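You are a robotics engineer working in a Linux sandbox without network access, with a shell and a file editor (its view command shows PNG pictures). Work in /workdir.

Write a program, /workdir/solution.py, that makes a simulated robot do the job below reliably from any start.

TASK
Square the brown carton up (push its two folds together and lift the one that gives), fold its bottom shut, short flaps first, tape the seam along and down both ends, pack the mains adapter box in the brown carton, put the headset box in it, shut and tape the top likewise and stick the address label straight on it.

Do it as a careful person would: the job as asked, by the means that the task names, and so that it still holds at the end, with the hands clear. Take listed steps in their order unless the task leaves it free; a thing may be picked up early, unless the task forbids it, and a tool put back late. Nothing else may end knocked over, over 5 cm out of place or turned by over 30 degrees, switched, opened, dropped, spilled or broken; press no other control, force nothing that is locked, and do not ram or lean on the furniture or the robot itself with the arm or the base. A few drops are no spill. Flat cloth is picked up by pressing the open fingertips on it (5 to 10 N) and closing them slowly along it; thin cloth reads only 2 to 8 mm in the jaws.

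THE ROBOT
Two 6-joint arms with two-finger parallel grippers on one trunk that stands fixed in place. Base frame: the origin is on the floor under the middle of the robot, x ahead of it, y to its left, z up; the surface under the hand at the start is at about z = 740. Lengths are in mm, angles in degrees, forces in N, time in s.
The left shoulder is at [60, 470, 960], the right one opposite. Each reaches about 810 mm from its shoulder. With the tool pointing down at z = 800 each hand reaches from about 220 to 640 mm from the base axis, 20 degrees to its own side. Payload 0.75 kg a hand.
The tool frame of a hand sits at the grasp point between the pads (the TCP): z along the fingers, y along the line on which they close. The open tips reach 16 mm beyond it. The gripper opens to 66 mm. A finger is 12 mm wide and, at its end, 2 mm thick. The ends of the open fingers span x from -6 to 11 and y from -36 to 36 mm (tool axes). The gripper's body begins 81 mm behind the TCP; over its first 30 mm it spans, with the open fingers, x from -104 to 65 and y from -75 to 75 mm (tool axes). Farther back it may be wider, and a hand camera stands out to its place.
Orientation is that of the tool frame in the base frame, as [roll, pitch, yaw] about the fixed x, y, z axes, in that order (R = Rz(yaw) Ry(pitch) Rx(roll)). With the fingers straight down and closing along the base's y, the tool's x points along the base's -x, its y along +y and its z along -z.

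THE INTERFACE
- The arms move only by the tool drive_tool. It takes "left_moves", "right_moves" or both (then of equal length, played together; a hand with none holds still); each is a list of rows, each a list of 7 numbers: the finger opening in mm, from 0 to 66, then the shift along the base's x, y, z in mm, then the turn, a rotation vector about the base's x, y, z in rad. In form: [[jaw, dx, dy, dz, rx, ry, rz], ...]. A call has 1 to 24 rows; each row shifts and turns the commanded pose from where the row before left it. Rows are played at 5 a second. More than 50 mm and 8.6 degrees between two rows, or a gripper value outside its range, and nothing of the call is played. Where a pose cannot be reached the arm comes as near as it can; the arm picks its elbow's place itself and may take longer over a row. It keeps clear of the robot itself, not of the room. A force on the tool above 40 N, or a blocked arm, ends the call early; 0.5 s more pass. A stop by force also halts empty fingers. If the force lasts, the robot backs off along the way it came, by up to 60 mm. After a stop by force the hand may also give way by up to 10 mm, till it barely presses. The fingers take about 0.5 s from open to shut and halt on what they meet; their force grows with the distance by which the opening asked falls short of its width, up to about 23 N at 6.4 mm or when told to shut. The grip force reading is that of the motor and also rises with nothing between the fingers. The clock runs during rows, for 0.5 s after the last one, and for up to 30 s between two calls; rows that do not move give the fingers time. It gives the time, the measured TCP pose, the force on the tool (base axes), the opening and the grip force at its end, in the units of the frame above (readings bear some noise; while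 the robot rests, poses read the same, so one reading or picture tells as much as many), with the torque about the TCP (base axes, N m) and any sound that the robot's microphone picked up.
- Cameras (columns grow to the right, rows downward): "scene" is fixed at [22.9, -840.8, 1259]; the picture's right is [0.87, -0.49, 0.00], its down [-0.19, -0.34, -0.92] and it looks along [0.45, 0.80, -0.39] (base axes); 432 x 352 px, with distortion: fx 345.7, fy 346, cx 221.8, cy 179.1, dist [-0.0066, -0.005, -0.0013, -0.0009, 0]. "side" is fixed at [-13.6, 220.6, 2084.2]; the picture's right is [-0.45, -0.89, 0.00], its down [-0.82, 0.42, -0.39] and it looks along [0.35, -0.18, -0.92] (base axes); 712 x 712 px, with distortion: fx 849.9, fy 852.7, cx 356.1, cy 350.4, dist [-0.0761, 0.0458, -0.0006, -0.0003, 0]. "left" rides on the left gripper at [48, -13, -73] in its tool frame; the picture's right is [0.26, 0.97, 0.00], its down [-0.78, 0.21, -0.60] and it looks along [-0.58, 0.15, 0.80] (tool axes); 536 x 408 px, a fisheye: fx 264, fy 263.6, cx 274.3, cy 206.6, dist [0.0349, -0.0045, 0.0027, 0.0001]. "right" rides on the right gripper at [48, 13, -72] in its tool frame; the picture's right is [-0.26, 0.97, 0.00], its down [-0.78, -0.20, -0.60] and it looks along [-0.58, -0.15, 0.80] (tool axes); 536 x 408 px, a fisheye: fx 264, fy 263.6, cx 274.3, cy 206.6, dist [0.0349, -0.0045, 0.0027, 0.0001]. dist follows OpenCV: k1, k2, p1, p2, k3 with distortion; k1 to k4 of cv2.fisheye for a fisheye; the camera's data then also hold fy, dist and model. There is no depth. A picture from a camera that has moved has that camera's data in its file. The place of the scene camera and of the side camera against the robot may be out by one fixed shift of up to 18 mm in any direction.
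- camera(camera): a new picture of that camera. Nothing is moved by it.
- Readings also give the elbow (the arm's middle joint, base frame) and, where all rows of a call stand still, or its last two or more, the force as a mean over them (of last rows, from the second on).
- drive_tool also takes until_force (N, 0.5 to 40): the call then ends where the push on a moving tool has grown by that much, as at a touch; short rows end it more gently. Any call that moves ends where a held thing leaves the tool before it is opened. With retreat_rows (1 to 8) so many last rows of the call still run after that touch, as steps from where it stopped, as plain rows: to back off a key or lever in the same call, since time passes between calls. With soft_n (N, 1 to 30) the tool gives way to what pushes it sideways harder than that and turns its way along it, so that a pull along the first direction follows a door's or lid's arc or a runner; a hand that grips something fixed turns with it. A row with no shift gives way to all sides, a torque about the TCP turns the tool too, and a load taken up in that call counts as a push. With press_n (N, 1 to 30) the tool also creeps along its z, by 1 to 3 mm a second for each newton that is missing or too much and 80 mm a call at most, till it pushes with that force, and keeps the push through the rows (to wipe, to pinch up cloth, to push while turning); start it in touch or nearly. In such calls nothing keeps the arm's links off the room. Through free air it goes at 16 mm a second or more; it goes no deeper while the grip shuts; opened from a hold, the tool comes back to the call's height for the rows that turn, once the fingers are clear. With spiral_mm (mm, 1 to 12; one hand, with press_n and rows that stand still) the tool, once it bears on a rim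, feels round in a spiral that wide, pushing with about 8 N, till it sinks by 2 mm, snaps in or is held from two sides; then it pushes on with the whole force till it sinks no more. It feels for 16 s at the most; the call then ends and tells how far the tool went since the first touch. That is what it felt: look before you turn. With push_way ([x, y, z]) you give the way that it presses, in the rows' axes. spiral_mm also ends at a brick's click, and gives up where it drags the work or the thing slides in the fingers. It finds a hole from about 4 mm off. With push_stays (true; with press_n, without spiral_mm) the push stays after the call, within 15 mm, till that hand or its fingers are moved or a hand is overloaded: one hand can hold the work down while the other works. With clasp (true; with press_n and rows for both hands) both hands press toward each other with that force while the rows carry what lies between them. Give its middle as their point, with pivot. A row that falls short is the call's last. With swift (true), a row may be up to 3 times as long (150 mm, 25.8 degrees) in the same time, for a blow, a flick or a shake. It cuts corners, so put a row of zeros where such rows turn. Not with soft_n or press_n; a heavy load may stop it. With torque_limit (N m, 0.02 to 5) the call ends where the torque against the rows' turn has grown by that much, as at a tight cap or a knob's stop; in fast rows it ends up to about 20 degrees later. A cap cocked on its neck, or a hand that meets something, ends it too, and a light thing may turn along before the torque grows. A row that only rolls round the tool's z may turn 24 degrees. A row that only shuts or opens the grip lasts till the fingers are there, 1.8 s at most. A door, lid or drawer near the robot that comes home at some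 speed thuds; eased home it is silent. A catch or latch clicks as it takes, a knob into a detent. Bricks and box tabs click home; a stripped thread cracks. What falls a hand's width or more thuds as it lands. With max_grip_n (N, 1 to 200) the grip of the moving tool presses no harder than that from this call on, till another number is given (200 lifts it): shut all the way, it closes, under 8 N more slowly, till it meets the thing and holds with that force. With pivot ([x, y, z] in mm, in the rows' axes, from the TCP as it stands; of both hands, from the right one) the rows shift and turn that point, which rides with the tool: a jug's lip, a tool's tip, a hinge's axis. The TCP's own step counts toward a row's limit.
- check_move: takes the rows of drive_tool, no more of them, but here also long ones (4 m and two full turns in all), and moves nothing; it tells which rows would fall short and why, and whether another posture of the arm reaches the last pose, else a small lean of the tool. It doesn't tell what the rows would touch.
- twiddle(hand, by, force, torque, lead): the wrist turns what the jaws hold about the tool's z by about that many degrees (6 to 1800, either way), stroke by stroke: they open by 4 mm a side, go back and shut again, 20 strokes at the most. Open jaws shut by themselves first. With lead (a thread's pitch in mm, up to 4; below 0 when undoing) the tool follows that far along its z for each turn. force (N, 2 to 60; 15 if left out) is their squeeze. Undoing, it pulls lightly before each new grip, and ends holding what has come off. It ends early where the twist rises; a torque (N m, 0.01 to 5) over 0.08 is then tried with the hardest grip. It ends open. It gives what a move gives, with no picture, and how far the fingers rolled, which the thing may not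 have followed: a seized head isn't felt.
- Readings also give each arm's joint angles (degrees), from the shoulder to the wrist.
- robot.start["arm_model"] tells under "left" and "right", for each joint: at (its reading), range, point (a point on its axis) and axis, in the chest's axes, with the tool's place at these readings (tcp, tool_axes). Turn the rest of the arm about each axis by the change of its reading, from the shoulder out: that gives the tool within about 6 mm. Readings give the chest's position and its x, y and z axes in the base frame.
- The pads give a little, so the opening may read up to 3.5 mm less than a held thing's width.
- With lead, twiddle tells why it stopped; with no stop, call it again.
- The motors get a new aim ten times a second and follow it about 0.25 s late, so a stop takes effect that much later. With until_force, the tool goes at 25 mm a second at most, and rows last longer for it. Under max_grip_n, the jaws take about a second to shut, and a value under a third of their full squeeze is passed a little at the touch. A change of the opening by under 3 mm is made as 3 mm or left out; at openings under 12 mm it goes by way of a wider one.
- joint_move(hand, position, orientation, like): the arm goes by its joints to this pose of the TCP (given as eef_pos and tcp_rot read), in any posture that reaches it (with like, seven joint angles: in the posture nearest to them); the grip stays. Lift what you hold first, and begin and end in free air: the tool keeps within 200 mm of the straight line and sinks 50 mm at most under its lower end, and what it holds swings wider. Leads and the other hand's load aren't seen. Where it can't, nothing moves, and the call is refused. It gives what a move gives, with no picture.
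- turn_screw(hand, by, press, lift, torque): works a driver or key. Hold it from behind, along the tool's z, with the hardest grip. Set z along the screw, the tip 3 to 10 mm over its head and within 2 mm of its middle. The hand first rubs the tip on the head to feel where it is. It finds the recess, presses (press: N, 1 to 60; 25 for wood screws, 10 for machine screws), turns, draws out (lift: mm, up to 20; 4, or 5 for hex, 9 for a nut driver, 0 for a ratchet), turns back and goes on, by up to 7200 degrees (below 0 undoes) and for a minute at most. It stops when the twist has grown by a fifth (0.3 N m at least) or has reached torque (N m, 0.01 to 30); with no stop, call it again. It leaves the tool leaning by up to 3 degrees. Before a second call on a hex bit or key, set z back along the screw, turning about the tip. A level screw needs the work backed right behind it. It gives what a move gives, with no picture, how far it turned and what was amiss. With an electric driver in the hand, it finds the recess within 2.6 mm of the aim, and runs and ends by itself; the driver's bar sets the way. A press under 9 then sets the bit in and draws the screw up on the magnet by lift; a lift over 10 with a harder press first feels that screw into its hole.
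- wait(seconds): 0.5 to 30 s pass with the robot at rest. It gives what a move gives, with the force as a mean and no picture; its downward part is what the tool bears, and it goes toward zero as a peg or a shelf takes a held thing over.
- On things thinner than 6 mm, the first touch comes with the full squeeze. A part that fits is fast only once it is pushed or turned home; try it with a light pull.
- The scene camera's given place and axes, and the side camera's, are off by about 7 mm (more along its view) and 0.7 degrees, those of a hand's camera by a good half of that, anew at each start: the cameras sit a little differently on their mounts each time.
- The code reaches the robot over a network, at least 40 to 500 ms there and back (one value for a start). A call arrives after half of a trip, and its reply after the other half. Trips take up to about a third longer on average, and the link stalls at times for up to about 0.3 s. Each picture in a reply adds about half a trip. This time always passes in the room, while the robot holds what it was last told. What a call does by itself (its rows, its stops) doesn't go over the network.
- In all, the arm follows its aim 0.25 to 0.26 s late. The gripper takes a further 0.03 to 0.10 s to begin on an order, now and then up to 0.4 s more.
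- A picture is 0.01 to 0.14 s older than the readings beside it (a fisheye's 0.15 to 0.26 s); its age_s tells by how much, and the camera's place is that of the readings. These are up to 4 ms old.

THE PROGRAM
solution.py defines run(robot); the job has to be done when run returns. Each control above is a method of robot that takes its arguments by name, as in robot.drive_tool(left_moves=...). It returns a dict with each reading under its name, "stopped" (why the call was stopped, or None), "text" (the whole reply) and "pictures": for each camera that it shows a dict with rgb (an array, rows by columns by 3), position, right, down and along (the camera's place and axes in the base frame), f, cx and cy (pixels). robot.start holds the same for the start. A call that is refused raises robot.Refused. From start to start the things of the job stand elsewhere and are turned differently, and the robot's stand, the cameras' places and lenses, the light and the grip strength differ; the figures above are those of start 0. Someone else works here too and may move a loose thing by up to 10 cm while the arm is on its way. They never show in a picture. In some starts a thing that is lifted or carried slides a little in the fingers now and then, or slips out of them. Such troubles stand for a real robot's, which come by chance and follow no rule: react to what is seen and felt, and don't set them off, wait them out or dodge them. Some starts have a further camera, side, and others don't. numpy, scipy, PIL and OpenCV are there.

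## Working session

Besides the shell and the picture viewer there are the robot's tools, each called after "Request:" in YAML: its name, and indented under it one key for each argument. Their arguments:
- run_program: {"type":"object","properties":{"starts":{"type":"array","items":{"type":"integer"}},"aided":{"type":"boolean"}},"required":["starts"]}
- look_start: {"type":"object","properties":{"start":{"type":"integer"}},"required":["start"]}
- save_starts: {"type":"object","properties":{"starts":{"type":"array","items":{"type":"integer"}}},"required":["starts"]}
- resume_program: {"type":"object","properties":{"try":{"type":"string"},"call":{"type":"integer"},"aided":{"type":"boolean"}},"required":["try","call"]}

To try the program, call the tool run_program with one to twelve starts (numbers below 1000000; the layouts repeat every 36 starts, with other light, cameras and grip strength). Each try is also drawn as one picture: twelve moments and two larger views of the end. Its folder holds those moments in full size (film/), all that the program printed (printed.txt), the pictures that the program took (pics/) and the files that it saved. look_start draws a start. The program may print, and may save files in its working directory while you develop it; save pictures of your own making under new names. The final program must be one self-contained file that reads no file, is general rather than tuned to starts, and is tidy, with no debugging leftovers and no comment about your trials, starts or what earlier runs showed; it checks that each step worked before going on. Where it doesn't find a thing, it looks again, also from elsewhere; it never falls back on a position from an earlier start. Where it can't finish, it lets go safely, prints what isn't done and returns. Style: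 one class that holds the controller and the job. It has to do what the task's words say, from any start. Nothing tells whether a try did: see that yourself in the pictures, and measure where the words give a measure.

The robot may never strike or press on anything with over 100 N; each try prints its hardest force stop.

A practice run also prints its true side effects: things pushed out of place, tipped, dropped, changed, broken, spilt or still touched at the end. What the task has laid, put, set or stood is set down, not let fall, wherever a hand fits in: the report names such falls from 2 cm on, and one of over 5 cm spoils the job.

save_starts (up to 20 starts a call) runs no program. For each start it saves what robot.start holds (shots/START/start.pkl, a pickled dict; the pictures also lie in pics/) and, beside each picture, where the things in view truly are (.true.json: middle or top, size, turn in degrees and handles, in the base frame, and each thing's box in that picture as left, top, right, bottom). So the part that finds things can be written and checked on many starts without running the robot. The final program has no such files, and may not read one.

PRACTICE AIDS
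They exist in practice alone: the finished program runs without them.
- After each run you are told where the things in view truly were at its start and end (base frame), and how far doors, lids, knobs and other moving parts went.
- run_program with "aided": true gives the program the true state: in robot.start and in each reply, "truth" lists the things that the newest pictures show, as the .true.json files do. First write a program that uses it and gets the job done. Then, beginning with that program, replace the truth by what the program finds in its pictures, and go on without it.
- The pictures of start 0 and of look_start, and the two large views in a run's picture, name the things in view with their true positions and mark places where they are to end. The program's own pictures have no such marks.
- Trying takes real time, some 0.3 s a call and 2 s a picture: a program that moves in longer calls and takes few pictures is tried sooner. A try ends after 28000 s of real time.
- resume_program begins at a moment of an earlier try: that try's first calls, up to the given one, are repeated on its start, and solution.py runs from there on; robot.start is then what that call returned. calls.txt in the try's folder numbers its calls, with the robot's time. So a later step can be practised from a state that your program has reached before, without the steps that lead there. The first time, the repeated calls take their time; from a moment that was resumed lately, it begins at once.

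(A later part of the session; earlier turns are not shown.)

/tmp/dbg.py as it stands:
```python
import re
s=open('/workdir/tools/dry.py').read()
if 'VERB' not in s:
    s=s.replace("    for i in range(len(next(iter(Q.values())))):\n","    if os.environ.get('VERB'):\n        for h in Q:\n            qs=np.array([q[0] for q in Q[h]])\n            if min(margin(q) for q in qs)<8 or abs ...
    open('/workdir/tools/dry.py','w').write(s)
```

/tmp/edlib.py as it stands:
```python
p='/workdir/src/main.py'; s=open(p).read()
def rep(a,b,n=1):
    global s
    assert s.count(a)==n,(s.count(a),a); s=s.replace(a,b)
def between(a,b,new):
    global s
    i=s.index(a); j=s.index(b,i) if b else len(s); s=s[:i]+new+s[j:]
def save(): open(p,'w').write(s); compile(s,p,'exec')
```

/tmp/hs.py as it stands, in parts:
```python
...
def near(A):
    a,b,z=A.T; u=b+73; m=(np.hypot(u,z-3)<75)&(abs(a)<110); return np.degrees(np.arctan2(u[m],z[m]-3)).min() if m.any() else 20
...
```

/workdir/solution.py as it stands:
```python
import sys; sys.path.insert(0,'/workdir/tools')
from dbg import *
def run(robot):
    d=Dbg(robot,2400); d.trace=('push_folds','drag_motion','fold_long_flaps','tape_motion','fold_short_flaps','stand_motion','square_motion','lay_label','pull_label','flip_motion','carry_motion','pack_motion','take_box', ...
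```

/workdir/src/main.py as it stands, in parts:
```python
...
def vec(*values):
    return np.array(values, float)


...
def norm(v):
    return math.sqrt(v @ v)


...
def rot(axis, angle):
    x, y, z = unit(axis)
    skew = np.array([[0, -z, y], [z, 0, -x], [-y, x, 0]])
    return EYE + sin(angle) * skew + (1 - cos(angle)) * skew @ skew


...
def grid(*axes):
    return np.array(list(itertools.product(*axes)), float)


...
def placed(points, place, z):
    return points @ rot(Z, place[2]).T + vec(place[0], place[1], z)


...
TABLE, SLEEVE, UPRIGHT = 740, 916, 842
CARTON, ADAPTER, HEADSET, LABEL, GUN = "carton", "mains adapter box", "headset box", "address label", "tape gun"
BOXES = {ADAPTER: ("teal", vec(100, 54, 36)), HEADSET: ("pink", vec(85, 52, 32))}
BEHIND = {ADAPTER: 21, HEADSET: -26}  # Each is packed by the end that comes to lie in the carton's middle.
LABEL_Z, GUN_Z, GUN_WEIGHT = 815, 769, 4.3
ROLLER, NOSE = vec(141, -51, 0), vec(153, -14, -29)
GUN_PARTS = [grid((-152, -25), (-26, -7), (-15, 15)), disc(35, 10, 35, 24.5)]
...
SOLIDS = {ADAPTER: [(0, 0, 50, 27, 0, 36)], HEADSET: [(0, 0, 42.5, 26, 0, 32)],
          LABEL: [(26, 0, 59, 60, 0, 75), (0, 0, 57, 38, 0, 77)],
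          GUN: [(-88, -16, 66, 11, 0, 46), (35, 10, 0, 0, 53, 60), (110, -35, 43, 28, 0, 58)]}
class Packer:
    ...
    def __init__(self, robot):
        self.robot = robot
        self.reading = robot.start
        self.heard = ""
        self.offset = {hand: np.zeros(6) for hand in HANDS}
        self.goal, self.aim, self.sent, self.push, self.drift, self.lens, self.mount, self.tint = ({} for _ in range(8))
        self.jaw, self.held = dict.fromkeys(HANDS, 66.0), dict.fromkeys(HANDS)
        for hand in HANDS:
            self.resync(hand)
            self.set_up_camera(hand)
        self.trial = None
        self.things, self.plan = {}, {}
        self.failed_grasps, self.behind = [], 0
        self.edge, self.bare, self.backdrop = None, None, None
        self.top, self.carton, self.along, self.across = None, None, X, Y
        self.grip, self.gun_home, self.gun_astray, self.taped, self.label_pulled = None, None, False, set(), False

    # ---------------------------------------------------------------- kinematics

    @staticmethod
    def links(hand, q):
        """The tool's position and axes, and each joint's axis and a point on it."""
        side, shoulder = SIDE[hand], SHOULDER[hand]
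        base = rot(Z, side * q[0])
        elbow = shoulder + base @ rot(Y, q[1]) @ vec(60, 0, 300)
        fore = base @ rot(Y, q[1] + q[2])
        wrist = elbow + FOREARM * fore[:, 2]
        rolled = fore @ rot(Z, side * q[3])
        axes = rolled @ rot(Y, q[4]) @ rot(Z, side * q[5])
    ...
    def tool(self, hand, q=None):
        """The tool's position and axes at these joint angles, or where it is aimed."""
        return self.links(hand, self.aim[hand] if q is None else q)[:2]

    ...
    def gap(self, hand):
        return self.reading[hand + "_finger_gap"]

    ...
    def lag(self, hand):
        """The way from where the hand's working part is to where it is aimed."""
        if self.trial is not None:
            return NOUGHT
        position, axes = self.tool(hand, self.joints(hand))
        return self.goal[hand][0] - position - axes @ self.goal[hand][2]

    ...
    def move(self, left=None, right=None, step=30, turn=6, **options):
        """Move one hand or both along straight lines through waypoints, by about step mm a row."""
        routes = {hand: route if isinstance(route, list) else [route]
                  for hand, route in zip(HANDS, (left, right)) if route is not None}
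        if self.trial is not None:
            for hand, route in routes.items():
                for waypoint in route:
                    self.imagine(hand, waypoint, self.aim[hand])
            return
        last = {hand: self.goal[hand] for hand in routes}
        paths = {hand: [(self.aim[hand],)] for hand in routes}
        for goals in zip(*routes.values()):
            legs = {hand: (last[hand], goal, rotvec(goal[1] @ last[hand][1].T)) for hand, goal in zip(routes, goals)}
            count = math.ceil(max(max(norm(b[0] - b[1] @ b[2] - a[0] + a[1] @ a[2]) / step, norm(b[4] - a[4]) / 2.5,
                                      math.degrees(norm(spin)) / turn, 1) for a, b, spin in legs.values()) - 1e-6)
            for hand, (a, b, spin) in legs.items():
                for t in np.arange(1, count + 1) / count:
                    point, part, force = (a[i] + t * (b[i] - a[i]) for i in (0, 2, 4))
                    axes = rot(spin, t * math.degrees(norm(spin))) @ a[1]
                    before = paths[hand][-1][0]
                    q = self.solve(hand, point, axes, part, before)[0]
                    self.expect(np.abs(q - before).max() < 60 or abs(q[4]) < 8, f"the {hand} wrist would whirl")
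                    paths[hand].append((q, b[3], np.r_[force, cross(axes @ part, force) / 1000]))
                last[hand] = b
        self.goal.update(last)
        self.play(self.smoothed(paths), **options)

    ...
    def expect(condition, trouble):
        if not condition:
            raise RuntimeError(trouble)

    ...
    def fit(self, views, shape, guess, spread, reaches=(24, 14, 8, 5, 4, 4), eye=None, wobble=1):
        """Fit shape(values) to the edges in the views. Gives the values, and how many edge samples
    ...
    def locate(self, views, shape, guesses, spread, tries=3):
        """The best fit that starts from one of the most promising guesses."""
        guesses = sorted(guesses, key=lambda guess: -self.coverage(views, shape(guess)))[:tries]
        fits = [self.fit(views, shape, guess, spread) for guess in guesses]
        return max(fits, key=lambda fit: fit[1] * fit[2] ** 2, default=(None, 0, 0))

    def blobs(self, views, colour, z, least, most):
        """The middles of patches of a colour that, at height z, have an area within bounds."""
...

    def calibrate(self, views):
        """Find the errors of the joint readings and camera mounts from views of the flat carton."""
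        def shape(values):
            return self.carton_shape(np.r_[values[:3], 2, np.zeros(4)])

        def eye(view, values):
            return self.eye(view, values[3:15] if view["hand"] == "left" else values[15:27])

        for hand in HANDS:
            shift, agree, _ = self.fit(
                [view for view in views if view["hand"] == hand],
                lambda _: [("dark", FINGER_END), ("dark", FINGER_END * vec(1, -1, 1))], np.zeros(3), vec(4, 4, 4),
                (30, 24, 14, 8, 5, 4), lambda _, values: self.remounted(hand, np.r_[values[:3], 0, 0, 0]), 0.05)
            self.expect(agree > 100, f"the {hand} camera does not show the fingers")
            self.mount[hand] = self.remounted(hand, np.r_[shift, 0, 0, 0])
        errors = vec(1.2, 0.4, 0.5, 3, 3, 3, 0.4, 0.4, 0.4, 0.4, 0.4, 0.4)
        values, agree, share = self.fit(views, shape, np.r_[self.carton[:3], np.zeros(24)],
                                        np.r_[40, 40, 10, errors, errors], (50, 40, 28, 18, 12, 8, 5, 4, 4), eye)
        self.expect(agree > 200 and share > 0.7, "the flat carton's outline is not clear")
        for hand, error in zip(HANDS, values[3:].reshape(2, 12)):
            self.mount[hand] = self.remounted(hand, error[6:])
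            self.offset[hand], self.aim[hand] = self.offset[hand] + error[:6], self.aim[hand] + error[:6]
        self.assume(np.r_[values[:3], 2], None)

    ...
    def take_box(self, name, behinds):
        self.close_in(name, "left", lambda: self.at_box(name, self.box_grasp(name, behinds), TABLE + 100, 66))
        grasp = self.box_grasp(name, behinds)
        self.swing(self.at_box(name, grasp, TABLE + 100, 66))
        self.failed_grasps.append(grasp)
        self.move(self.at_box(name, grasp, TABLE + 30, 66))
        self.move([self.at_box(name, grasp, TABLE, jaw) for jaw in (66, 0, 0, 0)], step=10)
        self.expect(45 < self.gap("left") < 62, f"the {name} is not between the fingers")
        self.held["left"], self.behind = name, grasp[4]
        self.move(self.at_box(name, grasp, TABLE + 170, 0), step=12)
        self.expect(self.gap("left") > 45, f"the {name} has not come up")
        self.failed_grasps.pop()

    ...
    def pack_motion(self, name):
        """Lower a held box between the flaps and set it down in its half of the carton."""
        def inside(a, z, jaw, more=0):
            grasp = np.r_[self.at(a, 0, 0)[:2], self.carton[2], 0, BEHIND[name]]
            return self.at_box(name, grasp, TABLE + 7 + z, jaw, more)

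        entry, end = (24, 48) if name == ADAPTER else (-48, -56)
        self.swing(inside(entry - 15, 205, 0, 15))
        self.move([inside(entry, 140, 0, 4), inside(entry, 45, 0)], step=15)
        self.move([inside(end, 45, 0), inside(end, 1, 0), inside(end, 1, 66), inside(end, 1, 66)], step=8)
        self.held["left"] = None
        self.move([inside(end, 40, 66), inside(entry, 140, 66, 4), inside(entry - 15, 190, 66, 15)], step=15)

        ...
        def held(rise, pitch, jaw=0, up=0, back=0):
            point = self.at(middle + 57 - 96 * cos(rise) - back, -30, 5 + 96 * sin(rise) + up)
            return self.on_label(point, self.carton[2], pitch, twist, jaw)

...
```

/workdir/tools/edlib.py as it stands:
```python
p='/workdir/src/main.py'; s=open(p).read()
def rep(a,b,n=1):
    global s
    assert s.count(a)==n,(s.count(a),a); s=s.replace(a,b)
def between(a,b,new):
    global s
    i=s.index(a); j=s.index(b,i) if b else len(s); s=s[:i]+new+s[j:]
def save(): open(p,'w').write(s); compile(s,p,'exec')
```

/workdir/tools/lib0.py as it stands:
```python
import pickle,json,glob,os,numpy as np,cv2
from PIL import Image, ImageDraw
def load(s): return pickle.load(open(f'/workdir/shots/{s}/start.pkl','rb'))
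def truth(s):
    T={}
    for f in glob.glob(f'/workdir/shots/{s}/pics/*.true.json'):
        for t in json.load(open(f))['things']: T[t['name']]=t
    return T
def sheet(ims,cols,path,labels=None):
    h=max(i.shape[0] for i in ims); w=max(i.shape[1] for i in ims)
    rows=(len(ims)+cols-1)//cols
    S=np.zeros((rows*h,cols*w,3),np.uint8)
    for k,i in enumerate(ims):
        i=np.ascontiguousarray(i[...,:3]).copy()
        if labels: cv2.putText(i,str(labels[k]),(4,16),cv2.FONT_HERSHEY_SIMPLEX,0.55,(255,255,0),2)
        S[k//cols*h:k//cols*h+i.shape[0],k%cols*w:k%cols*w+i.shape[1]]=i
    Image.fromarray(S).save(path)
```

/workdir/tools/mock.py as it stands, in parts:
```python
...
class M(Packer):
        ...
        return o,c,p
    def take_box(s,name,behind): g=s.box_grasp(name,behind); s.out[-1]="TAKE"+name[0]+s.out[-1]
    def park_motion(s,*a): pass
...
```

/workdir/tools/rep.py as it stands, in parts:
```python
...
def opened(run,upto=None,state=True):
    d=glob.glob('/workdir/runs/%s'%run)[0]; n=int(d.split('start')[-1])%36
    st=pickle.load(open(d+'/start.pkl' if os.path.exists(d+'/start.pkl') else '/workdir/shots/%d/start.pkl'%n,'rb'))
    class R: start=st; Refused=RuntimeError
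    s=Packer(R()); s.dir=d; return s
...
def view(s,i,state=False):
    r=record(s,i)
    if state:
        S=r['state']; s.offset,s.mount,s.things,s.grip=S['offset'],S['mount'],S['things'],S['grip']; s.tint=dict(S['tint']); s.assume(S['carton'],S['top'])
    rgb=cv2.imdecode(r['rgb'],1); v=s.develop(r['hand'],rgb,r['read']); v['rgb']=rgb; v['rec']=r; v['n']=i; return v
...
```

```bash
cd /workdir; grep -n "BOXES\[\|SOLIDS\|thing_shape\|self.find(" src/main.py | cut -c1-150; cat tools/rep.py | head -50; python3 - <<'E'
from PIL import Image
import glob,pickle,cv2,numpy as np
ims=[]
for run,t0 in(('089_start78',901),('097_start192',737)):
    k=0
    for f in sorted(glob.glob('runs/%s/v*.pkl'%run)):
        d=pickle.load(open(f,'rb'))
        if d['t']>t0 and d['hand']=='right' and 'look_for' in d['by'] and k<3: k+=1; print(f,d['t']); ims.append(Image.fromarray(cv2.imdecode(d['rgb'],1)))
print(glob.glob('runs/089_start78/*fail*'))
if len(ims)<6: ims+=[Image.open(f) for f in sorted(glob.glob('runs/089_start78/*fail*'))[-2:]]
ims=[i.resize((420,320)) for i in ims]
W=Image.new('RGB',(1260,640))
for k,i in enumerate(ims[:6]): W.paste(i,(420*(k%3),320*(k//3)))
W.save('/tmp/x.png')
E
```

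```text
121:SOLIDS = {ADAPTER: [(0, 0, 50, 27, 0, 36)], HEADSET: [(0, 0, 42.5, 26, 0, 32)],
378:        solids = {name: (place, SOLIDS[name]) for name, place in self.things.items()}
670:    def thing_shape(name, place, floor=TABLE):
675:        colour, size = BOXES[name]
681:            return self.thing_shape(name, place, floor)
691:            colour, z = ("white", LABEL_Z + floor - TABLE) if name == LABEL else (BOXES[name][0], floor + 25)
775:            place = self.find(name, views)
833:            place = self.find(name, self.snap(hand), last)
1277:        point = vec(*middle, z + BOXES[name][1][2] - 18) - behind * ahead + aside
1459:            foot = placed(grid(*[np.linspace(-0.5, 0.5, 4)] * 2, (0.5,)) * BOXES[name][1], place, TABLE)
1586:        middles = self.blobs(self.snap("left"), BOXES[name][0], TABLE + 40, 1000, 12000)
1626:        place = self.find(LABEL, views, np.r_[self.at(-10, -30, 0)[:2], self.carton[2]], TABLE + UPRIGHT + 5 - LABEL_Z)
"""offline replay helpers"""
import sys; sys.path.insert(0,'/workdir/tools')
from dbg import *
from lib0 import sheet
def opened(run,upto=None,state=True):
    d=glob.glob('/workdir/runs/%s'%run)[0]; n=int(d.split('start')[-1])%36
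    st=pickle.load(open(d+'/start.pkl' if os.path.exists(d+'/start.pkl') else '/workdir/shots/%d/start.pkl'%n,'rb'))
    class R: start=st; Refused=RuntimeError
    s=Packer(R()); s.dir=d; return s
def record(s,i): return pickle.load(open(s.dir+'/v%03d.pkl'%i,'rb'))
def view(s,i,state=False):
    r=record(s,i)
    if state:
        S=r['state']; s.offset,s.mount,s.things,s.grip=S['offset'],S['mount'],S['things'],S['grip']; s.tint=dict(S['tint']); s.assume(S['carton'],S['top'])
    rgb=cv2.imdecode(r['rgb'],1); v=s.develop(r['hand'],rgb,r['read']); v['rgb']=rgb; v['rec']=r; v['n']=i; return v
def draw(s,v,parts=(),colour=None,W=480,crop=None):
    im=cv2.remap(v['rgb'],*s.lens[v['hand']],cv2.INTER_LINEAR); im=(255*(im/255.)**.8).astype(np.uint8)
    if colour: L=s.colour(v,colour); im=(im*.5+np.stack([np.maximum(L,0),0*L,np.maximum(-L,0)],-1)*127).astype(np.uint8)
    for k,P in enumerate(parts):
        px=s.project(np.vstack([p for _,p in P]),s.eye(v))
        for c,(m,h) in s.outlines(P,px).items(): cv2.drawContours(im,cv2.findContours(m,cv2.RETR_LIST,cv2.CHAIN_APPROX_NONE)[0],-1,[(255,255,0),(0,255,255),(255,0,255)][k%3],1)
    if crop: im=im[crop[1]:crop[3],crop[0]:crop[2]]
    return cv2.resize(im,(W,W*im.shape[0]//im.shape[1]),interpolation=cv2.INTER_AREA)
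def true_things(T):
    o={}
    for n,k,d in((ADAPTER,ADAPTER,0),(HEADSET,HEADSET,0),(LABEL,LABEL,90),(GUN,'blue tape gun',0)):
        if k in T: o[n]=vec(*T[k]['centre'][:2],T[k]['yaw']+d)
    return o
def true_flat(T): c=T['carton']; return np.r_[(vec(*c['centre'])+75*heading(c['yaw']))[:2],c['yaw']]
def gauge(s,V,T):
    """rigid map truth -> my frame from flat carton, boxes, label"""
    TT=true_things(T); a=[true_flat(T)[:2]]; b=[s.carton[:2]]; dy=wrap(s.carton[2]-true_flat(T)[2],180)
    R=rot(Z,dy)[:2,:2]; t=b[0]-R@a[0]
    return lambda p:np.r_[R@p[:2]+t,p[2]+dy]
runs/089_start78/v097.pkl 951.1
runs/089_start78/v098.pkl 959.0
runs/089_start78/v099.pkl 961.7
runs/097_start192/v078.pkl 743.0
runs/097_start192/v079.pkl 747.3
runs/097_start192/v080.pkl 750.6
['runs/089_start78/s453_fail_side.jpg', 'runs/089_start78/s229_fail_side.jpg', 'runs/089_start78/s512_fail_side.jpg', 'runs/089_start78/s452_fail_scene.jpg', 'runs/089_start78/s156_fail_side.jpg', 'runs/089_start78/s155_fail_scene.jpg', 'runs/089_start78/s511_fail_scene.jpg', 'runs/089_start78/s228_fail_scene.jpg']
```

View /tmp/x.png

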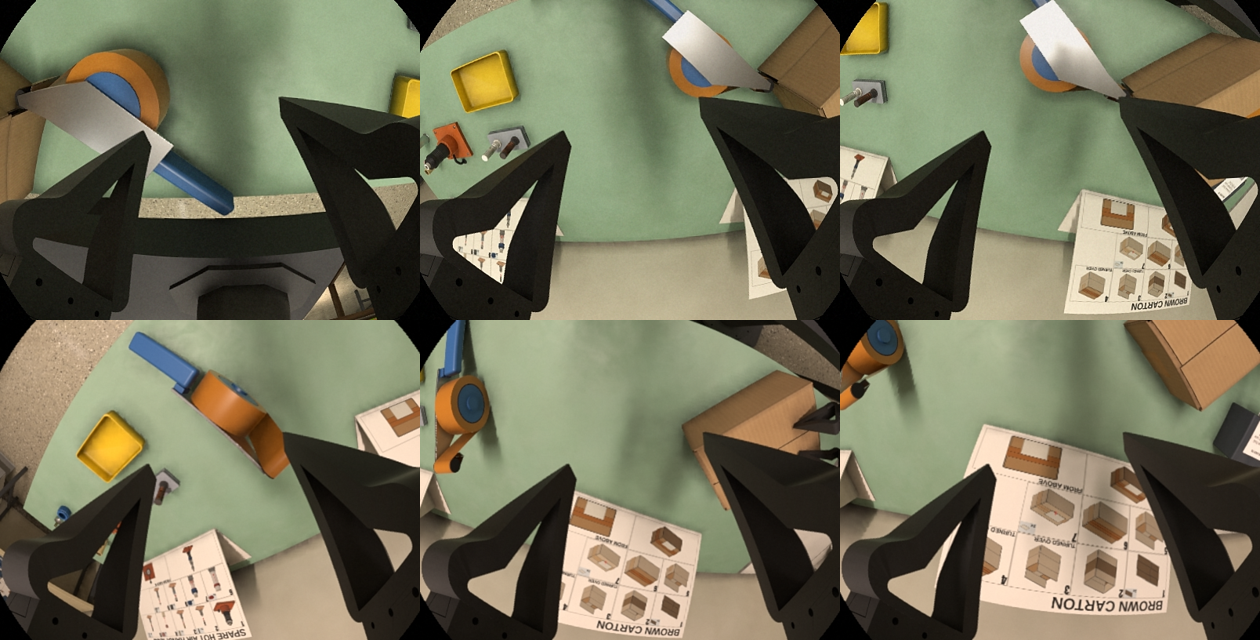

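```bash
cd /workdir; cat > /tmp/e3.py <<'E'
import sys; sys.path.insert(0,'/workdir/tools')
from edlib import *
rep('''SOLIDS = {ADAPTER: [(0, 0, 50, 27, 0, 36)], HEADSET: [(0, 0, 42.5, 26, 0, 32)],
          LABEL: [(26''','''SOLIDS = {LABEL: [(26''')
rep('''        self.things, self.plan = {}, {}
''','''        self.things, self.plan = {}, {}
        self.rolled = dict.fromkeys((*BOXES, LABEL, GUN), 0)
''')
rep('''        solids = {name: (place, SOLIDS[name]) for name, place in self.things.items()}
''','''        solids = {name: (place, SOLIDS.get(name) or [(0, 0, *self.size(name)[:2] / 2, 0, self.size(name)[2])])
                  for name, place in self.things.items()}
''')
between('''    @staticmethod
    def thing_shape(''','''    def calibrate(''','''    def size(self, name, roll=None):
        """A box's length, width and height, as it lies flat or rolled onto its side."""
        return np.abs(rot(X, self.rolled[name] if roll is None else roll) @ BOXES[name][1])

    def thing_shape(self, name, place, roll, floor):
        if name == GUN:
            return [("blue", placed(part, place, GUN_Z)) for part in GUN_PARTS]
        if name == LABEL:
            return [("white", placed(grid((-57, 57), (-38, 38), (0,)), place, LABEL_Z + floor - TABLE))]
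        return [(BOXES[name][0], placed(grid((-0.5, 0.5), (-0.5, 0.5), (0, 1)) * self.size(name, roll), place, floor))]

    def find(self, name, views, near=None, floor=TABLE):
        """The place of a box, the label or the gun in these views, or None. Notes if it lies on its side."""
        fits = {0: self.search(name, views, near, 0, floor)}
        if name in BOXES and (fits[0][2] < 0.9 or self.rolled[name]):
            fits[90] = self.search(name, views, near, 90, floor)
        roll = max(fits, key=lambda roll: fits[roll][1] * fits[roll][2] ** 2 * (1 + 0.5 * (roll == self.rolled[name])))
        place, agree, share = fits[roll]
        if agree <= 15 or share <= 0.6:
            return None
        self.rolled[name] = roll
        return place

    def search(self, name, views, near, roll, floor):
        """The best fit of a thing that is rolled so: where it was last, or else on any patch of its colour."""
        def shape(place):
            return self.thing_shape(name, place, roll, floor)

        if near is not None:
            place, agree, share = self.fit(views, shape, near, vec(20, 20, 12))
            if agree > 15 and share > 0.75:
                return place, agree, share
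        if name == GUN:
            guesses = [np.r_[middle - (rot(Z, yaw) @ vec(35, 10, 0))[:2], yaw]
                       for middle in self.blobs(views, "blue", GUN_Z + 24, 1500, 6000) for yaw in range(-180, 180, 10)]
        else:
            colour, z = ("white", LABEL_Z + floor - TABLE) if name == LABEL else (BOXES[name][0], floor + 25)
            guesses = [np.r_[middle, yaw] for middle in self.blobs(views, colour, z, 2000, 12000)
                       for yaw in range(-90, 90, 15)]
        if near is not None:
            guesses = [guess for guess in guesses if norm(guess[:2] - near[:2]) < 180]
        return self.locate(views, shape, guesses, vec(20, 20, 12), 6 if name == LABEL else 3)

''')
rep("z + BOXES[name][1][2] - 18)","z + self.size(name)[2] - 18)")
rep("(0.5,)) * BOXES[name][1], place, TABLE)","(0.5,)) * self.size(name), place, TABLE)")
rep('''        self.expect(45 < self.gap("left") < 62, f"the {name} is not between the fingers")''',
'''        self.expect(abs(self.gap("left") - self.size(name)[1]) < 8, f"the {name} is not between the fingers")''')
rep('''self.expect(self.gap("left") > 45, f"the {name} has not come up")''','''self.expect(self.gap("left") > 20, f"the {name} has not come up")''')
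rep('''        self.move([inside(end, 45, 0), inside(end, 1, 0), inside(end, 1, 66), inside(end, 1, 66)], step=8)
        self.held["left"] = None
        self.move([inside(end, 40, 66),''','''        self.move([inside(end, 45, 0), inside(end, 22, 0)], step=8)
        rest = 1 if self.lag("left")[2] > -7 else 32
        self.move([inside(end, rest, jaw) for jaw in (0, 66, 66)], step=8)
        self.held["left"] = None
        self.move([inside(end, 40, 66),''')
save()
E
python3 /tmp/e3.py; cat > /tmp/t1.py <<'E'
import sys; sys.path.insert(0,'/workdir/tools')
from rep import *
# every look_for of boxes in recent runs: does the roll come out right?
bad=n=0
for d in sorted(glob.glob('/workdir/runs/09[67]_*'))[int(sys.argv[1])::2]:
    s=opened(os.path.basename(d)); out=[]
    for f in sorted(glob.glob(d+'/v*.pkl')):
        r=pickle.load(open(f,'rb'))
        if 'look_for' in r['by'] and 'take_box' in r['by']:
            v=view(s,int(f[-7:-4]),True); pos=s.fingertip if 0 else s.tool('left',r['read'])[0]
            c=[k for k in BOXES if k in s.things]; name=min(c,key=lambda k:norm(s.things[k][:2]-pos[:2]))
            if '197' in d and r['t']>400 and r['t']>560: name=HEADSET
            s.rolled=dict.fromkeys(s.rolled,0)
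            p=s.find(name,[v],s.things[name]); a=s.search(name,[v],s.things[name],0,TABLE); b=s.search(name,[v],s.things[name],90,TABLE)
            t=r['T'].get(name,{}); ok=(s.rolled[name]==90)==(t.get('tilt')==90)
            if not ok or p is None or t.get('tilt')==90 or b[1]*b[2]**2>0.8*a[1]*a[2]**2: out.append('%s%s t%s r%d %s %d/%.2f %d/%.2f'%('' if ok else 'BAD ',name[:1],t.get('tilt'),s.rolled[name],p is not None,a[1],a[2],b[1],b[2]))
            n+=1
            if len(out)>7: break
    if out: print(os.path.basename(d),out,flush=True)
print(n)
E
export OMP_NUM_THREADS=1; (timeout 300 python3 /tmp/t1.py 0 & timeout 300 python3 /tmp/t1.py 1; wait)
```

```text
096_start162 ['m t0 r0 True 39/0.65 45/0.74']
097_start197 ['h t90 r90 True 28/0.50 53/0.96', 'h t90 r90 True 12/0.40 17/0.61', 'h t90 r90 True 18/0.55 20/0.87', 'BAD h t90 r0 False 0/0.00 0/0.00', 'BAD h t90 r0 False 0/0.00 0/0.00', 'h t90 r90 True 20/0.47 25/0.62', 'h t90 r90 True 28/0.49 56/0.98', 'h t90 r90 True 14/0.47 16/0.67']
097_start208 ['h t0 r0 False 0/0.00 0/0.00']
50
55
```

```bash
cd /workdir; cat > /tmp/e4.py <<'E'
import sys; sys.path.insert(0,'/workdir/tools')
from edlib import *
between('''        fits = {0: self.search(name, views, near, 0, floor)}''','''    def search(''','''        best, found = 0, None
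        for roll in sorted(ROLLS[name], key=lambda roll: roll != self.rolled[name]):
            place, agree, share = self.search(name, views, near, roll, floor)
            if agree > 15 and share > (0.6 if roll == self.rolled[name] else 0.8) and agree * share ** 2 > 1.3 * best:
                best, found = agree * share ** 2, (place, roll)
                if share > 0.9:
                    break
        if found is None:
            return None
        place, self.rolled[name] = found
        return place

''')
rep('''        self.rolled = dict.fromkeys((*BOXES, LABEL, GUN), 0)
''','''        self.rolled = dict.fromkeys(ROLLS, 0)
''')
rep('''LABEL_Z, GUN_Z, GUN_WEIGHT =''','''ROLLS = {ADAPTER: (0, 90), HEADSET: (0, 90), LABEL: (0,), GUN: (0,)}  # How each may lie, about its long axis.
LABEL_Z, GUN_Z, GUN_WEIGHT =''')
rep("or abs(q[4]) < 8, f","or abs(q[4]) < 12, f")
save()
E
python3 /tmp/e4.py; export OMP_NUM_THREADS=1; (timeout 300 python3 /tmp/t1.py 0 & timeout 300 python3 /tmp/t1.py 1; wait); timeout 100 python3 tools/mock.py 25 | cut -c1-200; awk 'length>120{print NR": "$0}' src/main.py; cp src/main.py solution.py; cp src/main.py src/main_098.py
```

```text
096_start162 ['m t0 r0 True 39/0.65 45/0.74']
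097_start197 ['h t90 r90 True 28/0.50 53/0.96', 'BAD h t90 r0 False 12/0.40 17/0.61', 'h t90 r90 True 18/0.55 20/0.87', 'BAD h t90 r0 False 0/0.00 0/0.00', 'BAD h t90 r0 False 0/0.00 0/0.00', 'BAD h t90 r0 False 20/0.47 25/0.62', 'h t90 r90 True 28/0.49 56/0.98', 'BAD h t90 r0 False 14/0.47 16/0.67']
097_start208 ['h t0 r0 False 0/0.00 0/0.00']
50
55
25 8s bo340,-95,-48 pa340,-70,-82 op0,0,0,0 to370,-95,-48 st400,-90 P340,280,-3 TAKEmP226,116,97,9,12 P460,280,-25 TAKEhP355,128,9,0,0
```

Request:
run_program:
  starts: [216,217,218,219,220,221,222,223,224,225,226,227]

```text
start 216: the program ran to its end; ended at 852 s after 401 calls; force stops 0; side effects: none; picture: runs/098_start216/film.png
truly, at the start (base frame, mm): brown carton middle [471.0, -62.0, 742.0], turned -88.0 degrees; mains adapter box middle [308.0, 115.0, 758.0], turned 91.0 degrees; brown carton inside top [427.0, -64.0, 818.0], turned -88.0 degrees; headset box middle [404.0, 240.0, 756.0], turned 153.0 degrees; address label middle [583.0, 140.0, 815.0], turned -76.0 degrees; brown carton front bottom flap middle [383.0, -65.0, 742.0], turned to 0.0 degrees (shut 90.0, open 0.0); brown carton left bottom flap middle [385.0, -30.0, 748.0], turned to 0.0 degrees (shut 90.0, open 0.0); brown carton back bottom flap middle [389.0, -215.0, 751.0], turned to 0.0 degrees (shut 90.0, open 0.0); brown carton left wall middle [470.0, -27.0, 748.0], turned to 2.0 degrees (shut 90.0, open 0.0); brown carton right bottom flap middle [394.0, -250.0, 744.0], turned to -0.0 degrees (shut 90.0, open 0.0); brown carton back wall middle [478.0, -211.0, 751.0], turned to 178.0 degrees (shut 90.0, open 0.0); brown carton right wall middle [479.0, -247.0, 744.0], turned to 2.0 degrees (shut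 90.0, open 0.0); label feeder middle [608.0, 146.0, 777.0], turned -76.0 degrees; brown carton left top flap middle [555.0, -23.0, 748.0], turned to 0.0 degrees (shut 90.0, open 0.0); brown carton front top flap middle [560.0, -58.0, 742.0], turned to 0.0 degrees (shut 90.0, open 0.0); brown carton back top flap middle [566.0, -208.0, 751.0], turned to 0.0 degrees (shut 90.0, open 0.0)
truly, at the end (base frame, mm): brown carton middle [420.0, -40.0, 792.0], turned -42.0 degrees; mains adapter box middle [398.0, -126.0, 765.0], turned 137.0 degrees; brown carton inside top [369.0, -97.0, 748.0], turned -42.0 degrees; headset box middle [319.0, -55.0, 763.0], turned 140.0 degrees; address label middle [344.0, -110.0, 845.0], turned -131.0 degrees; brown carton back top flap middle [339.0, -122.0, 843.0], turned to 90.2 degrees (shut 90.0, open 0.0); brown carton right top flap middle [422.0, -144.0, 839.0], turned to 89.9 degrees (shut 90.0, open 0.0); brown carton back wall middle [313.0, -151.0, 792.0], turned to 87.9 degrees (shut 90.0, open 0.0); brown carton front top flap middle [395.0, -69.0, 843.0], turned to 90.2 degrees (shut 90.0, open 0.0); brown carton right wall middle [450.0, -170.0, 792.0], turned to 92.1 degrees (shut 90.0, open 0.0); brown carton left top flap middle [311.0, -47.0, 839.0], turned to 89.9 degrees (shut 90.0, open 0.0); brown carton back bottom flap middle [339.0, -122.0, 742.0], turned to 90.0 degrees (shut 90.0, open 0.0); brown carton left wall middle [283.0, -21.0, 792.0], turned to 92.1 degrees (shut 90.0, open 0.0); brown carton left bottom flap middle [311.0, -47.0, 745.0], turned to 89.7 degrees (shut 90.0, open 0.0); brown carton front bottom flap middle [395.0, -69.0, 742.0], turned to 90.0 degrees (shut 90.0, open 0.0); blue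 tape gun middle [509.0, -507.0, 769.0], turned 7.0 degrees
truly, parts that move: brown carton front bottom flap turns from 90 (shut) to 0 (open) degrees: 0 at the start, -8.8 to 90.3 on the way, 90 at the end; brown carton left bottom flap turns from 90 (shut) to 0 (open) degrees: 0 at the start, -0.3 to 102.5 on the way, 89.7 at the end; brown carton back bottom flap turns from 90 (shut) to 0 (open) degrees: 0 at the start, -0.3 to 90.3 on the way, 90 at the end; brown carton left wall turns from 90 (shut) to 0 (open) degrees: 2 at the start, 2 to 135 on the way, 92.1 at the end; brown carton right bottom flap turns from 90 (shut) to 0 (open) degrees: -0 at the start, -0 to 104.5 on the way, 89.7 at the end; brown carton back wall turns from 90 (shut) to 0 (open) degrees: 178 at the start, 45 to 178 on the way, 87.9 at the end; brown carton right wall turns from 90 (shut) to 0 (open) degrees: 2 at the start, 2 to 135 on the way, 92.1 at the end; brown carton left top flap turns from 90 (shut) to 0 (open) degrees: 0 at the start, 0 to 104.6 on the way, 89.9 at the end
The job is done.

start 217: the program ran to its end; ended at 965 s after 444 calls; force stops 0; side effects: none; picture: runs/098_start217/film.png
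truly, at the start (base frame, mm): brown carton middle [390.0, -88.0, 742.0], turned -81.0 degrees; mains adapter box middle [279.0, 239.0, 758.0], turned 77.0 degrees; brown carton inside top [346.0, -95.0, 818.0], turned -81.0 degrees; headset box middle [273.0, 106.0, 756.0], turned 67.0 degrees; address label middle [481.0, 205.0, 815.0], turned -90.0 degrees; brown carton left bottom flap middle [300.0, -66.0, 748.0], turned to 0.0 degrees (shut 90.0, open 0.0); brown carton front bottom flap middle [302.0, -102.0, 742.0], turned to 0.0 degrees (shut 90.0, open 0.0); brown carton left wall middle [384.0, -53.0, 748.0], turned to 2.0 degrees (shut 90.0, open 0.0); brown carton back bottom flap middle [325.0, -250.0, 751.0], turned to 0.0 degrees (shut 90.0, open 0.0); brown carton left top flap middle [468.0, -40.0, 748.0], turned to 0.0 degrees (shut 90.0, open 0.0); brown carton back wall middle [413.0, -236.0, 751.0], turned to 178.0 degrees (shut 90.0, open 0.0); brown carton front top flap middle [477.0, -74.0, 742.0], turned to 0.0 degrees (shut 90.0, open 0.0); label feeder middle [507.0, 205.0, 777.0], turned -90.0 degrees; brown carton back top flap middle [501.0, -222.0, 751.0], turned to 0.0 degrees (shut 90.0, open 0.0)
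truly, at the end (base frame, mm): brown carton middle [438.0, -40.0, 792.0], turned -47.0 degrees; mains adapter box middle [414.0, -127.0, 765.0], turned 130.0 degrees; brown carton inside top [382.0, -93.0, 748.0], turned -47.0 degrees; headset box middle [338.0, -46.0, 763.0], turned 134.0 degrees; address label middle [362.0, -111.0, 845.0], turned -136.0 degrees; brown carton back top flap middle [351.0, -117.0, 843.0], turned to 90.2 degrees (shut 90.0, open 0.0); brown carton right top flap middle [432.0, -144.0, 839.0], turned to 89.9 degrees (shut 90.0, open 0.0); brown carton back wall middle [323.0, -143.0, 792.0], turned to 88.6 degrees (shut 90.0, open 0.0); brown carton right wall middle [457.0, -173.0, 792.0], turned to 91.4 degrees (shut 90.0, open 0.0); brown carton front top flap middle [410.0, -66.0, 843.0], turned to 90.2 degrees (shut 90.0, open 0.0); brown carton left top flap middle [329.0, -39.0, 839.0], turned to 89.9 degrees (shut 90.0, open 0.0); blue tape gun middle [399.0, -463.0, 769.0], turned 10.0 degrees; label feeder middle [507.0, 205.0, 777.0], turned -90.0 degrees; brown carton back bottom flap middle [351.0, -117.0, 742.0], turned to 90.0 degrees (shut 90.0, open 0.0); brown carton left wall middle [303.0, -10.0, 792.0], turned to 91.4 degrees (shut 90.0, open 0.0); brown carton front bottom flap middle [410.0, -66.0, 742.0], turned to 90.0 degrees (shut 90.0, open 0.0)
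truly, parts that move: brown carton left bottom flap turns from 90 (shut) to 0 (open) degrees: 0 at the start, -1.1 to 104.5 on the way, 89.7 at the end; brown carton front bottom flap turns from 90 (shut) to 0 (open) degrees: 0 at the start, -12.2 to 90.3 on the way, 90 at the end; brown carton left wall turns from 90 (shut) to 0 (open) degrees: 2 at the start, 2 to 134 on the way, 91.4 at the end; brown carton back bottom flap turns from 90 (shut) to 0 (open) degrees: 0 at the start, 0 to 90.3 on the way, 90 at the end; brown carton left top flap turns from 90 (shut) to 0 (open) degrees: 0 at the start, -0.7 to 112.3 on the way, 89.9 at the end; brown carton back wall turns from 90 (shut) to 0 (open) degrees: 178 at the start, 46 to 178 on the way, 88.6 at the end; brown carton front top flap turns from 90 (shut) to 0 (open) degrees: 0 at the start, -10.8 to 90.3 on the way, 90.2 at the end; brown carton back top flap turns from 90 (shut) to 0 (open) degrees: 0 at the start, -18.8 to 90.3 on the way, 90.2 at the end
The job is done.

start 218: the program ran to its end; ended at 928 s after 429 calls; force stops 0; side effects: none; picture: runs/098_start218/film.png
truly, at the start (base frame, mm): brown carton middle [318.0, -258.0, 742.0], turned -81.0 degrees; mains adapter box middle [375.0, 17.0, 758.0], turned -13.0 degrees; brown carton inside top [274.0, -265.0, 818.0], turned -81.0 degrees; headset box middle [279.0, 167.0, 756.0], turned 136.0 degrees; address label middle [496.0, 68.0, 815.0], turned -108.0 degrees; label feeder middle [521.0, 60.0, 777.0], turned -108.0 degrees; brown carton back top flap middle [430.0, -392.0, 751.0], turned to 0.0 degrees (shut 90.0, open 0.0); brown carton back wall middle [342.0, -406.0, 751.0], turned to 178.0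 degrees (shut 90.0, open 0.0); brown carton front top flap middle [406.0, -244.0, 742.0], turned to 0.0 degrees (shut 90.0, open 0.0); brown carton left top flap middle [396.0, -210.0, 748.0], turned to 0.0 degrees (shut 90.0, open 0.0); brown carton left wall middle [312.0, -224.0, 748.0], turned to 2.0 degrees (shut 90.0, open 0.0); brown carton back bottom flap middle [255.0, -421.0, 751.0], turned to 0.0 degrees (shut 90.0, open 0.0); brown carton front bottom flap middle [230.0, -273.0, 742.0], turned to 0.0 degrees (shut 90.0, open 0.0); brown carton left bottom flap middle [228.0, -237.0, 748.0], turned to 0.0 degrees (shut 90.0, open 0.0); leaflet middle [701.0, -319.0, 873.0], turned -85.0 degrees; blue tape gun middle [404.0, -627.0, 769.0], turned -10.0 degrees
truly, at the end (base frame, mm): brown carton middle [413.0, -34.0, 792.0], turned -38.0 degrees; mains adapter box middle [401.0, -122.0, 765.0], turned -37.0 degrees; brown carton inside top [366.0, -95.0, 748.0], turned -38.0 degrees; headset box middle [319.0, -60.0, 763.0], turned 143.0 degrees; address label middle [332.0, -110.0, 845.0], turned -128.0 degrees; brown carton back top flap middle [338.0, -122.0, 843.0], turned to 90.2 degrees (shut 90.0, open 0.0); brown carton right top flap middle [423.0, -137.0, 839.0], turned to 89.9 degrees (shut 90.0, open 0.0); brown carton back wall middle [314.0, -152.0, 792.0], turned to 87.9 degrees (shut 90.0, open 0.0); brown carton front top flap middle [390.0, -64.0, 843.0], turned to 90.2 degrees (shut 90.0, open 0.0); brown carton left top flap middle [305.0, -49.0, 839.0], turned to 89.9 degrees (shut 90.0, open 0.0); brown carton right wall middle [452.0, -162.0, 792.0], turned to 92.1 degrees (shut 90.0, open 0.0); brown carton back bottom flap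 middle [338.0, -122.0, 742.0], turned to 90.0 degrees (shut 90.0, open 0.0); brown carton left wall middle [276.0, -24.0, 792.0], turned to 92.1 degrees (shut 90.0, open 0.0); brown carton left bottom flap middle [305.0, -49.0, 745.0], turned to 89.7 degrees (shut 90.0, open 0.0); brown carton front bottom flap middle [390.0, -64.0, 742.0], turned to 90.0 degrees (shut 90.0, open 0.0); label feeder middle [521.0, 60.0, 777.0], turned -108.0 degrees
truly, parts that move: brown carton back top flap turns from 90 (shut) to 0 (open) degrees: 0 at the start, -15.8 to 90.3 on the way, 90.2 at the end; brown carton back wall turns from 90 (shut) to 0 (open) degrees: 178 at the start, 53.3 to 178 on the way, 87.9 at the end; brown carton front top flap turns from 90 (shut) to 0 (open) degrees: 0 at the start, -10.7 to 90.3 on the way, 90.2 at the end; brown carton left top flap turns from 90 (shut) to 0 (open) degrees: 0 at the start, -0.1 to 108.9 on the way, 89.9 at the end; brown carton left wall turns from 90 (shut) to 0 (open) degrees: 2 at the start, 2 to 126.7 on the way, 92.1 at the end; brown carton back bottom flap turns from 90 (shut) to 0 (open) degrees: 0 at the start, -0.2 to 90.3 on the way, 90 at the end; brown carton front bottom flap turns from 90 (shut) to 0 (open) degrees: 0 at the start, -5.1 to 90.3 on the way, 90 at the end; brown carton left bottom flap turns from 90 (shut) to 0 (open) degrees: 0 at the start, -0.1 to 103.6 on the way, 89.7 at the end
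The job is done.

start 219: the program ran to its end; ended at 824 s after 412 calls; force stops 0; side effects: none; picture: runs/098_start219/film.png
truly, at the start (base frame, mm): brown carton middle [470.0, -78.0, 742.0], turned -99.0 degrees; mains adapter box middle [380.0, 133.0, 758.0], turned 77.0 degrees; brown carton inside top [426.0, -71.0, 818.0], turned -99.0 degrees; headset box middle [471.0, 111.0, 756.0], turned -105.0 degrees; address label middle [622.0, 145.0, 815.0], turned -128.0 degrees; brown carton back bottom flap middle [360.0, -213.0, 751.0], turned to 0.0 degrees (shut 90.0, open 0.0); brown carton back wall middle [448.0, -226.0, 751.0], turned to 178.0 degrees (shut 90.0, open 0.0); brown carton front bottom flap middle [382.0, -65.0, 742.0], turned to 0.0 degrees (shut 90.0, open 0.0); brown carton left bottom flap middle [391.0, -31.0, 748.0], turned to 0.0 degrees (shut 90.0, open 0.0); brown carton left wall middle [475.0, -43.0, 748.0], turned to 2.0 degrees (shut 90.0, open 0.0); brown carton back top flap middle [535.0, -240.0, 751.0], turned to 0.0 degrees (shut 90.0, open 0.0); brown carton front top flap middle [558.0, -91.0, 742.0], turned to 0.0 degrees (shut 90.0, open 0.0); brown carton left top flap middle [559.0, -56.0, 748.0], turned to 0.0 degrees (shut 90.0, open 0.0); label feeder middle [642.0, 129.0, 777.0], turned -128.0 degrees; blue tape gun middle [590.0, -476.0, 769.0], turned -6.0 degrees
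truly, at the end (base frame, mm): brown carton middle [464.0, -45.0, 792.0], turned -43.0 degrees; mains adapter box middle [444.0, -133.0, 765.0], turned -43.0 degrees; brown carton inside top [411.0, -101.0, 748.0], turned -43.0 degrees; headset box middle [366.0, -62.0, 763.0], turned -42.0 degrees; address label middle [394.0, -121.0, 845.0], turned -132.0 degrees; brown carton back top flap middle [381.0, -127.0, 843.0], turned to 90.2 degrees (shut 90.0, open 0.0); brown carton back wall middle [355.0, -154.0, 792.0], turned to 88.5 degrees (shut 90.0, open 0.0); brown carton right top flap middle [464.0, -150.0, 839.0], turned to 89.9 degrees (shut 90.0, open 0.0); brown carton left top flap middle [355.0, -50.0, 839.0], turned to 89.9 degrees (shut 90.0, open 0.0); brown carton front top flap middle [437.0, -73.0, 843.0], turned to 90.2 degrees (shut 90.0, open 0.0); brown carton right wall middle [491.0, -177.0, 792.0], turned to 91.5 degrees (shut 90.0, open 0.0); brown carton back bottom flap middle [381.0, -127.0, 742.0], turned to 90.0 degrees (shut 90.0, open 0.0); brown carton left wall middle [328.0, -23.0, 792.0], turned to 91.5 degrees (shut 90.0, open 0.0); brown carton left bottom flap middle [355.0, -50.0, 745.0], turned to 89.7 degrees (shut 90.0, open 0.0); brown carton front bottom flap middle [437.0, -73.0, 742.0], turned to 90.0 degrees (shut 90.0, open 0.0)
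truly, parts that move: brown carton back bottom flap turns from 90 (shut) to 0 (open) degrees: 0 at the start, -0.6 to 90.3 on the way, 90 at the end; brown carton back wall turns from 90 (shut) to 0 (open) degrees: 178 at the start, 45.8 to 178 on the way, 88.5 at the end; brown carton front bottom flap turns from 90 (shut) to 0 (open) degrees: 0 at the start, -11.1 to 90.3 on the way, 90 at the end; brown carton left bottom flap turns from 90 (shut) to 0 (open) degrees: 0 at the start, -0.5 to 105.3 on the way, 89.7 at the end; brown carton left wall turns from 90 (shut) to 0 (open) degrees: 2 at the start, 2 to 134.2 on the way, 91.5 at the end; brown carton back top flap turns from 90 (shut) to 0 (open) degrees: 0 at the start, -17.8 to 90.3 on the way, 90.2 at the end; brown carton front top flap turns from 90 (shut) to 0 (open) degrees: 0 at the start, -10.3 to 90.3 on the way, 90.2 at the end; brown carton left top flap turns from 90 (shut) to 0 (open) degrees: 0 at the start, 0 to 106.5 on the way, 89.9 at the end
The job is done.

start 220: the program ran to its end; ended at 859 s after 437 calls; force stops 0; side effects: none; picture: runs/098_start220/film.png
truly, at the start (base frame, mm): brown carton middle [366.0, -37.0, 742.0], turned -67.0 degrees; mains adapter box middle [305.0, 196.0, 758.0], turned 89.0 degrees; brown carton inside top [325.0, -55.0, 818.0], turned -67.0 degrees; headset box middle [404.0, 156.0, 756.0], turned -2.0 degrees; address label middle [592.0, 200.0, 815.0], turned -55.0 degrees; brown carton front bottom flap middle [284.0, -72.0, 742.0], turned to 0.0 degrees (shut 90.0, open 0.0); brown carton left wall middle [352.0, -5.0, 748.0], turned to 2.0 degrees (shut 90.0, open 0.0); brown carton left bottom flap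 middle [274.0, -38.0, 748.0], turned to 0.0 degrees (shut 90.0, open 0.0); brown carton back wall middle [424.0, -176.0, 751.0], turned to 178.0 degrees (shut 90.0, open 0.0); brown carton back bottom flap middle [342.0, -210.0, 751.0], turned to 0.0 degrees (shut 90.0, open 0.0); brown carton front top flap middle [448.0, -3.0, 742.0], turned to 0.0 degrees (shut 90.0, open 0.0); brown carton left top flap middle [430.0, 28.0, 748.0], turned to 0.0 degrees (shut 90.0, open 0.0); brown carton right bottom flap middle [359.0, -241.0, 744.0], turned to -0.0 degrees (shut 90.0, open 0.0); brown carton right wall middle [437.0, -208.0, 744.0], turned to 2.0 degrees (shut 90.0, open 0.0); brown carton back top flap middle [506.0, -141.0, 751.0], turned to 0.0 degrees (shut 90.0, open 0.0); label feeder middle [613.0, 215.0, 777.0], turned -55.0 degrees
truly, at the end (base frame, mm): brown carton middle [434.0, -34.0, 792.0], turned -42.0 degrees; mains adapter box middle [414.0, -121.0, 765.0], turned 138.0 degrees; brown carton inside top [383.0, -91.0, 748.0], turned -42.0 degrees; headset box middle [338.0, -48.0, 763.0], turned -41.0 degrees; address label middle [365.0, -115.0, 845.0], turned -132.0 degrees; brown carton back top flap middle [353.0, -116.0, 843.0], turned to 90.2 degrees (shut 90.0, open 0.0); brown carton right top flap middle [436.0, -138.0, 839.0], turned to 89.9 degrees (shut 90.0, open 0.0); brown carton back wall middle [328.0, -145.0, 792.0], turned to 88.4 degrees (shut 90.0, open 0.0); brown carton front top flap middle [408.0, -62.0, 843.0], turned to 90.2 degrees (shut 90.0, open 0.0); brown carton left top flap middle [326.0, -41.0, 839.0], turned to 89.9 degrees (shut 90.0, open 0.0); brown carton right wall middle [464.0, -165.0, 792.0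], turned to 91.6 degrees (shut 90.0, open 0.0); blue tape gun middle [473.0, -370.0, 769.0], turned -1.0 degrees; brown carton back bottom flap middle [353.0, -116.0, 742.0], turned to 90.0 degrees (shut 90.0, open 0.0); brown carton left wall middle [298.0, -14.0, 792.0], turned to 91.6 degrees (shut 90.0, open 0.0); brown carton left bottom flap middle [326.0, -41.0, 745.0], turned to 89.7 degrees (shut 90.0, open 0.0); brown carton front bottom flap middle [408.0, -62.0, 742.0], turned to 90.0 degrees (shut 90.0, open 0.0)
truly, parts that move: brown carton front bottom flap turns from 90 (shut) to 0 (open) degrees: 0 at the start, -10.5 to 90.3 on the way, 90 at the end; brown carton left wall turns from 90 (shut) to 0 (open) degrees: 2 at the start, 2 to 134.5 on the way, 91.6 at the end; brown carton left bottom flap turns from 90 (shut) to 0 (open) degrees: 0 at the start, -0.1 to 102.3 on the way, 89.7 at the end; brown carton back wall turns from 90 (shut) to 0 (open) degrees: 178 at the start, 45.5 to 178 on the way, 88.4 at the end; brown carton back bottom flap turns from 90 (shut) to 0 (open) degrees: 0 at the start, -0.6 to 90.3 on the way, 90 at the end; brown carton front top flap turns from 90 (shut) to 0 (open) degrees: 0 at the start, -10.8 to 90.3 on the way, 90.2 at the end; brown carton left top flap turns from 90 (shut) to 0 (open) degrees: 0 at the start, 0 to 110.5 on the way, 89.9 at the end; brown carton right bottom flap turns from 90 (shut) to 0 (open) degrees: -0 at the start, -0.2 to 107.4 on the way, 89.7 at the end
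Could not pack the mains adapter box: the mains adapter box is not between the fingers.
The job is done.

start 221: the program ran to its end; ended at 852 s after 401 calls; force stops 0; side effects: none; picture: runs/098_start221/film.png
truly, at the start (base frame, mm): brown carton middle [431.0, 9.0, 742.0], turned -100.0 degrees; mains adapter box middle [254.0, 137.0, 758.0], turned 49.0 degrees; brown carton inside top [387.0, 17.0, 818.0], turned -100.0 degrees; headset box middle [270.0, 258.0, 756.0], turned 178.0 degrees; address label middle [538.0, 208.0, 815.0], turned -76.0 degrees; brown carton front bottom flap middle [343.0, 24.0, 742.0], turned to 0.0 degrees (shut 90.0, open 0.0); brown carton left bottom flap middle [353.0, 58.0, 748.0], turned to 0.0 degrees (shut 90.0, open 0.0); brown carton back bottom flap middle [318.0, -123.0, 751.0], turned to 0.0 degrees (shut 90.0, open 0.0); brown carton back wall middle [406.0, -138.0, 751.0], turned to 178.0 degrees (shut 90.0, open 0.0); brown carton left wall middle [437.0, 44.0, 748.0], turned to 2.0 degrees (shut 90.0, open 0.0); brown carton front top flap middle [519.0, -6.0, 742.0], turned to 0.0 degrees (shut 90.0, open 0.0); brown carton left top flap middle [521.0, 30.0, 748.0], turned to 0.0 degrees (shut 90.0, open 0.0); brown carton back top flap middle [493.0, -153.0, 751.0], turned to 0.0 degrees (shut 90.0, open 0.0); label feeder middle [563.0, 214.0, 777.0], turned -76.0 degrees; leaflet middle [735.0, -126.0, 873.0], turned -89.0 degrees
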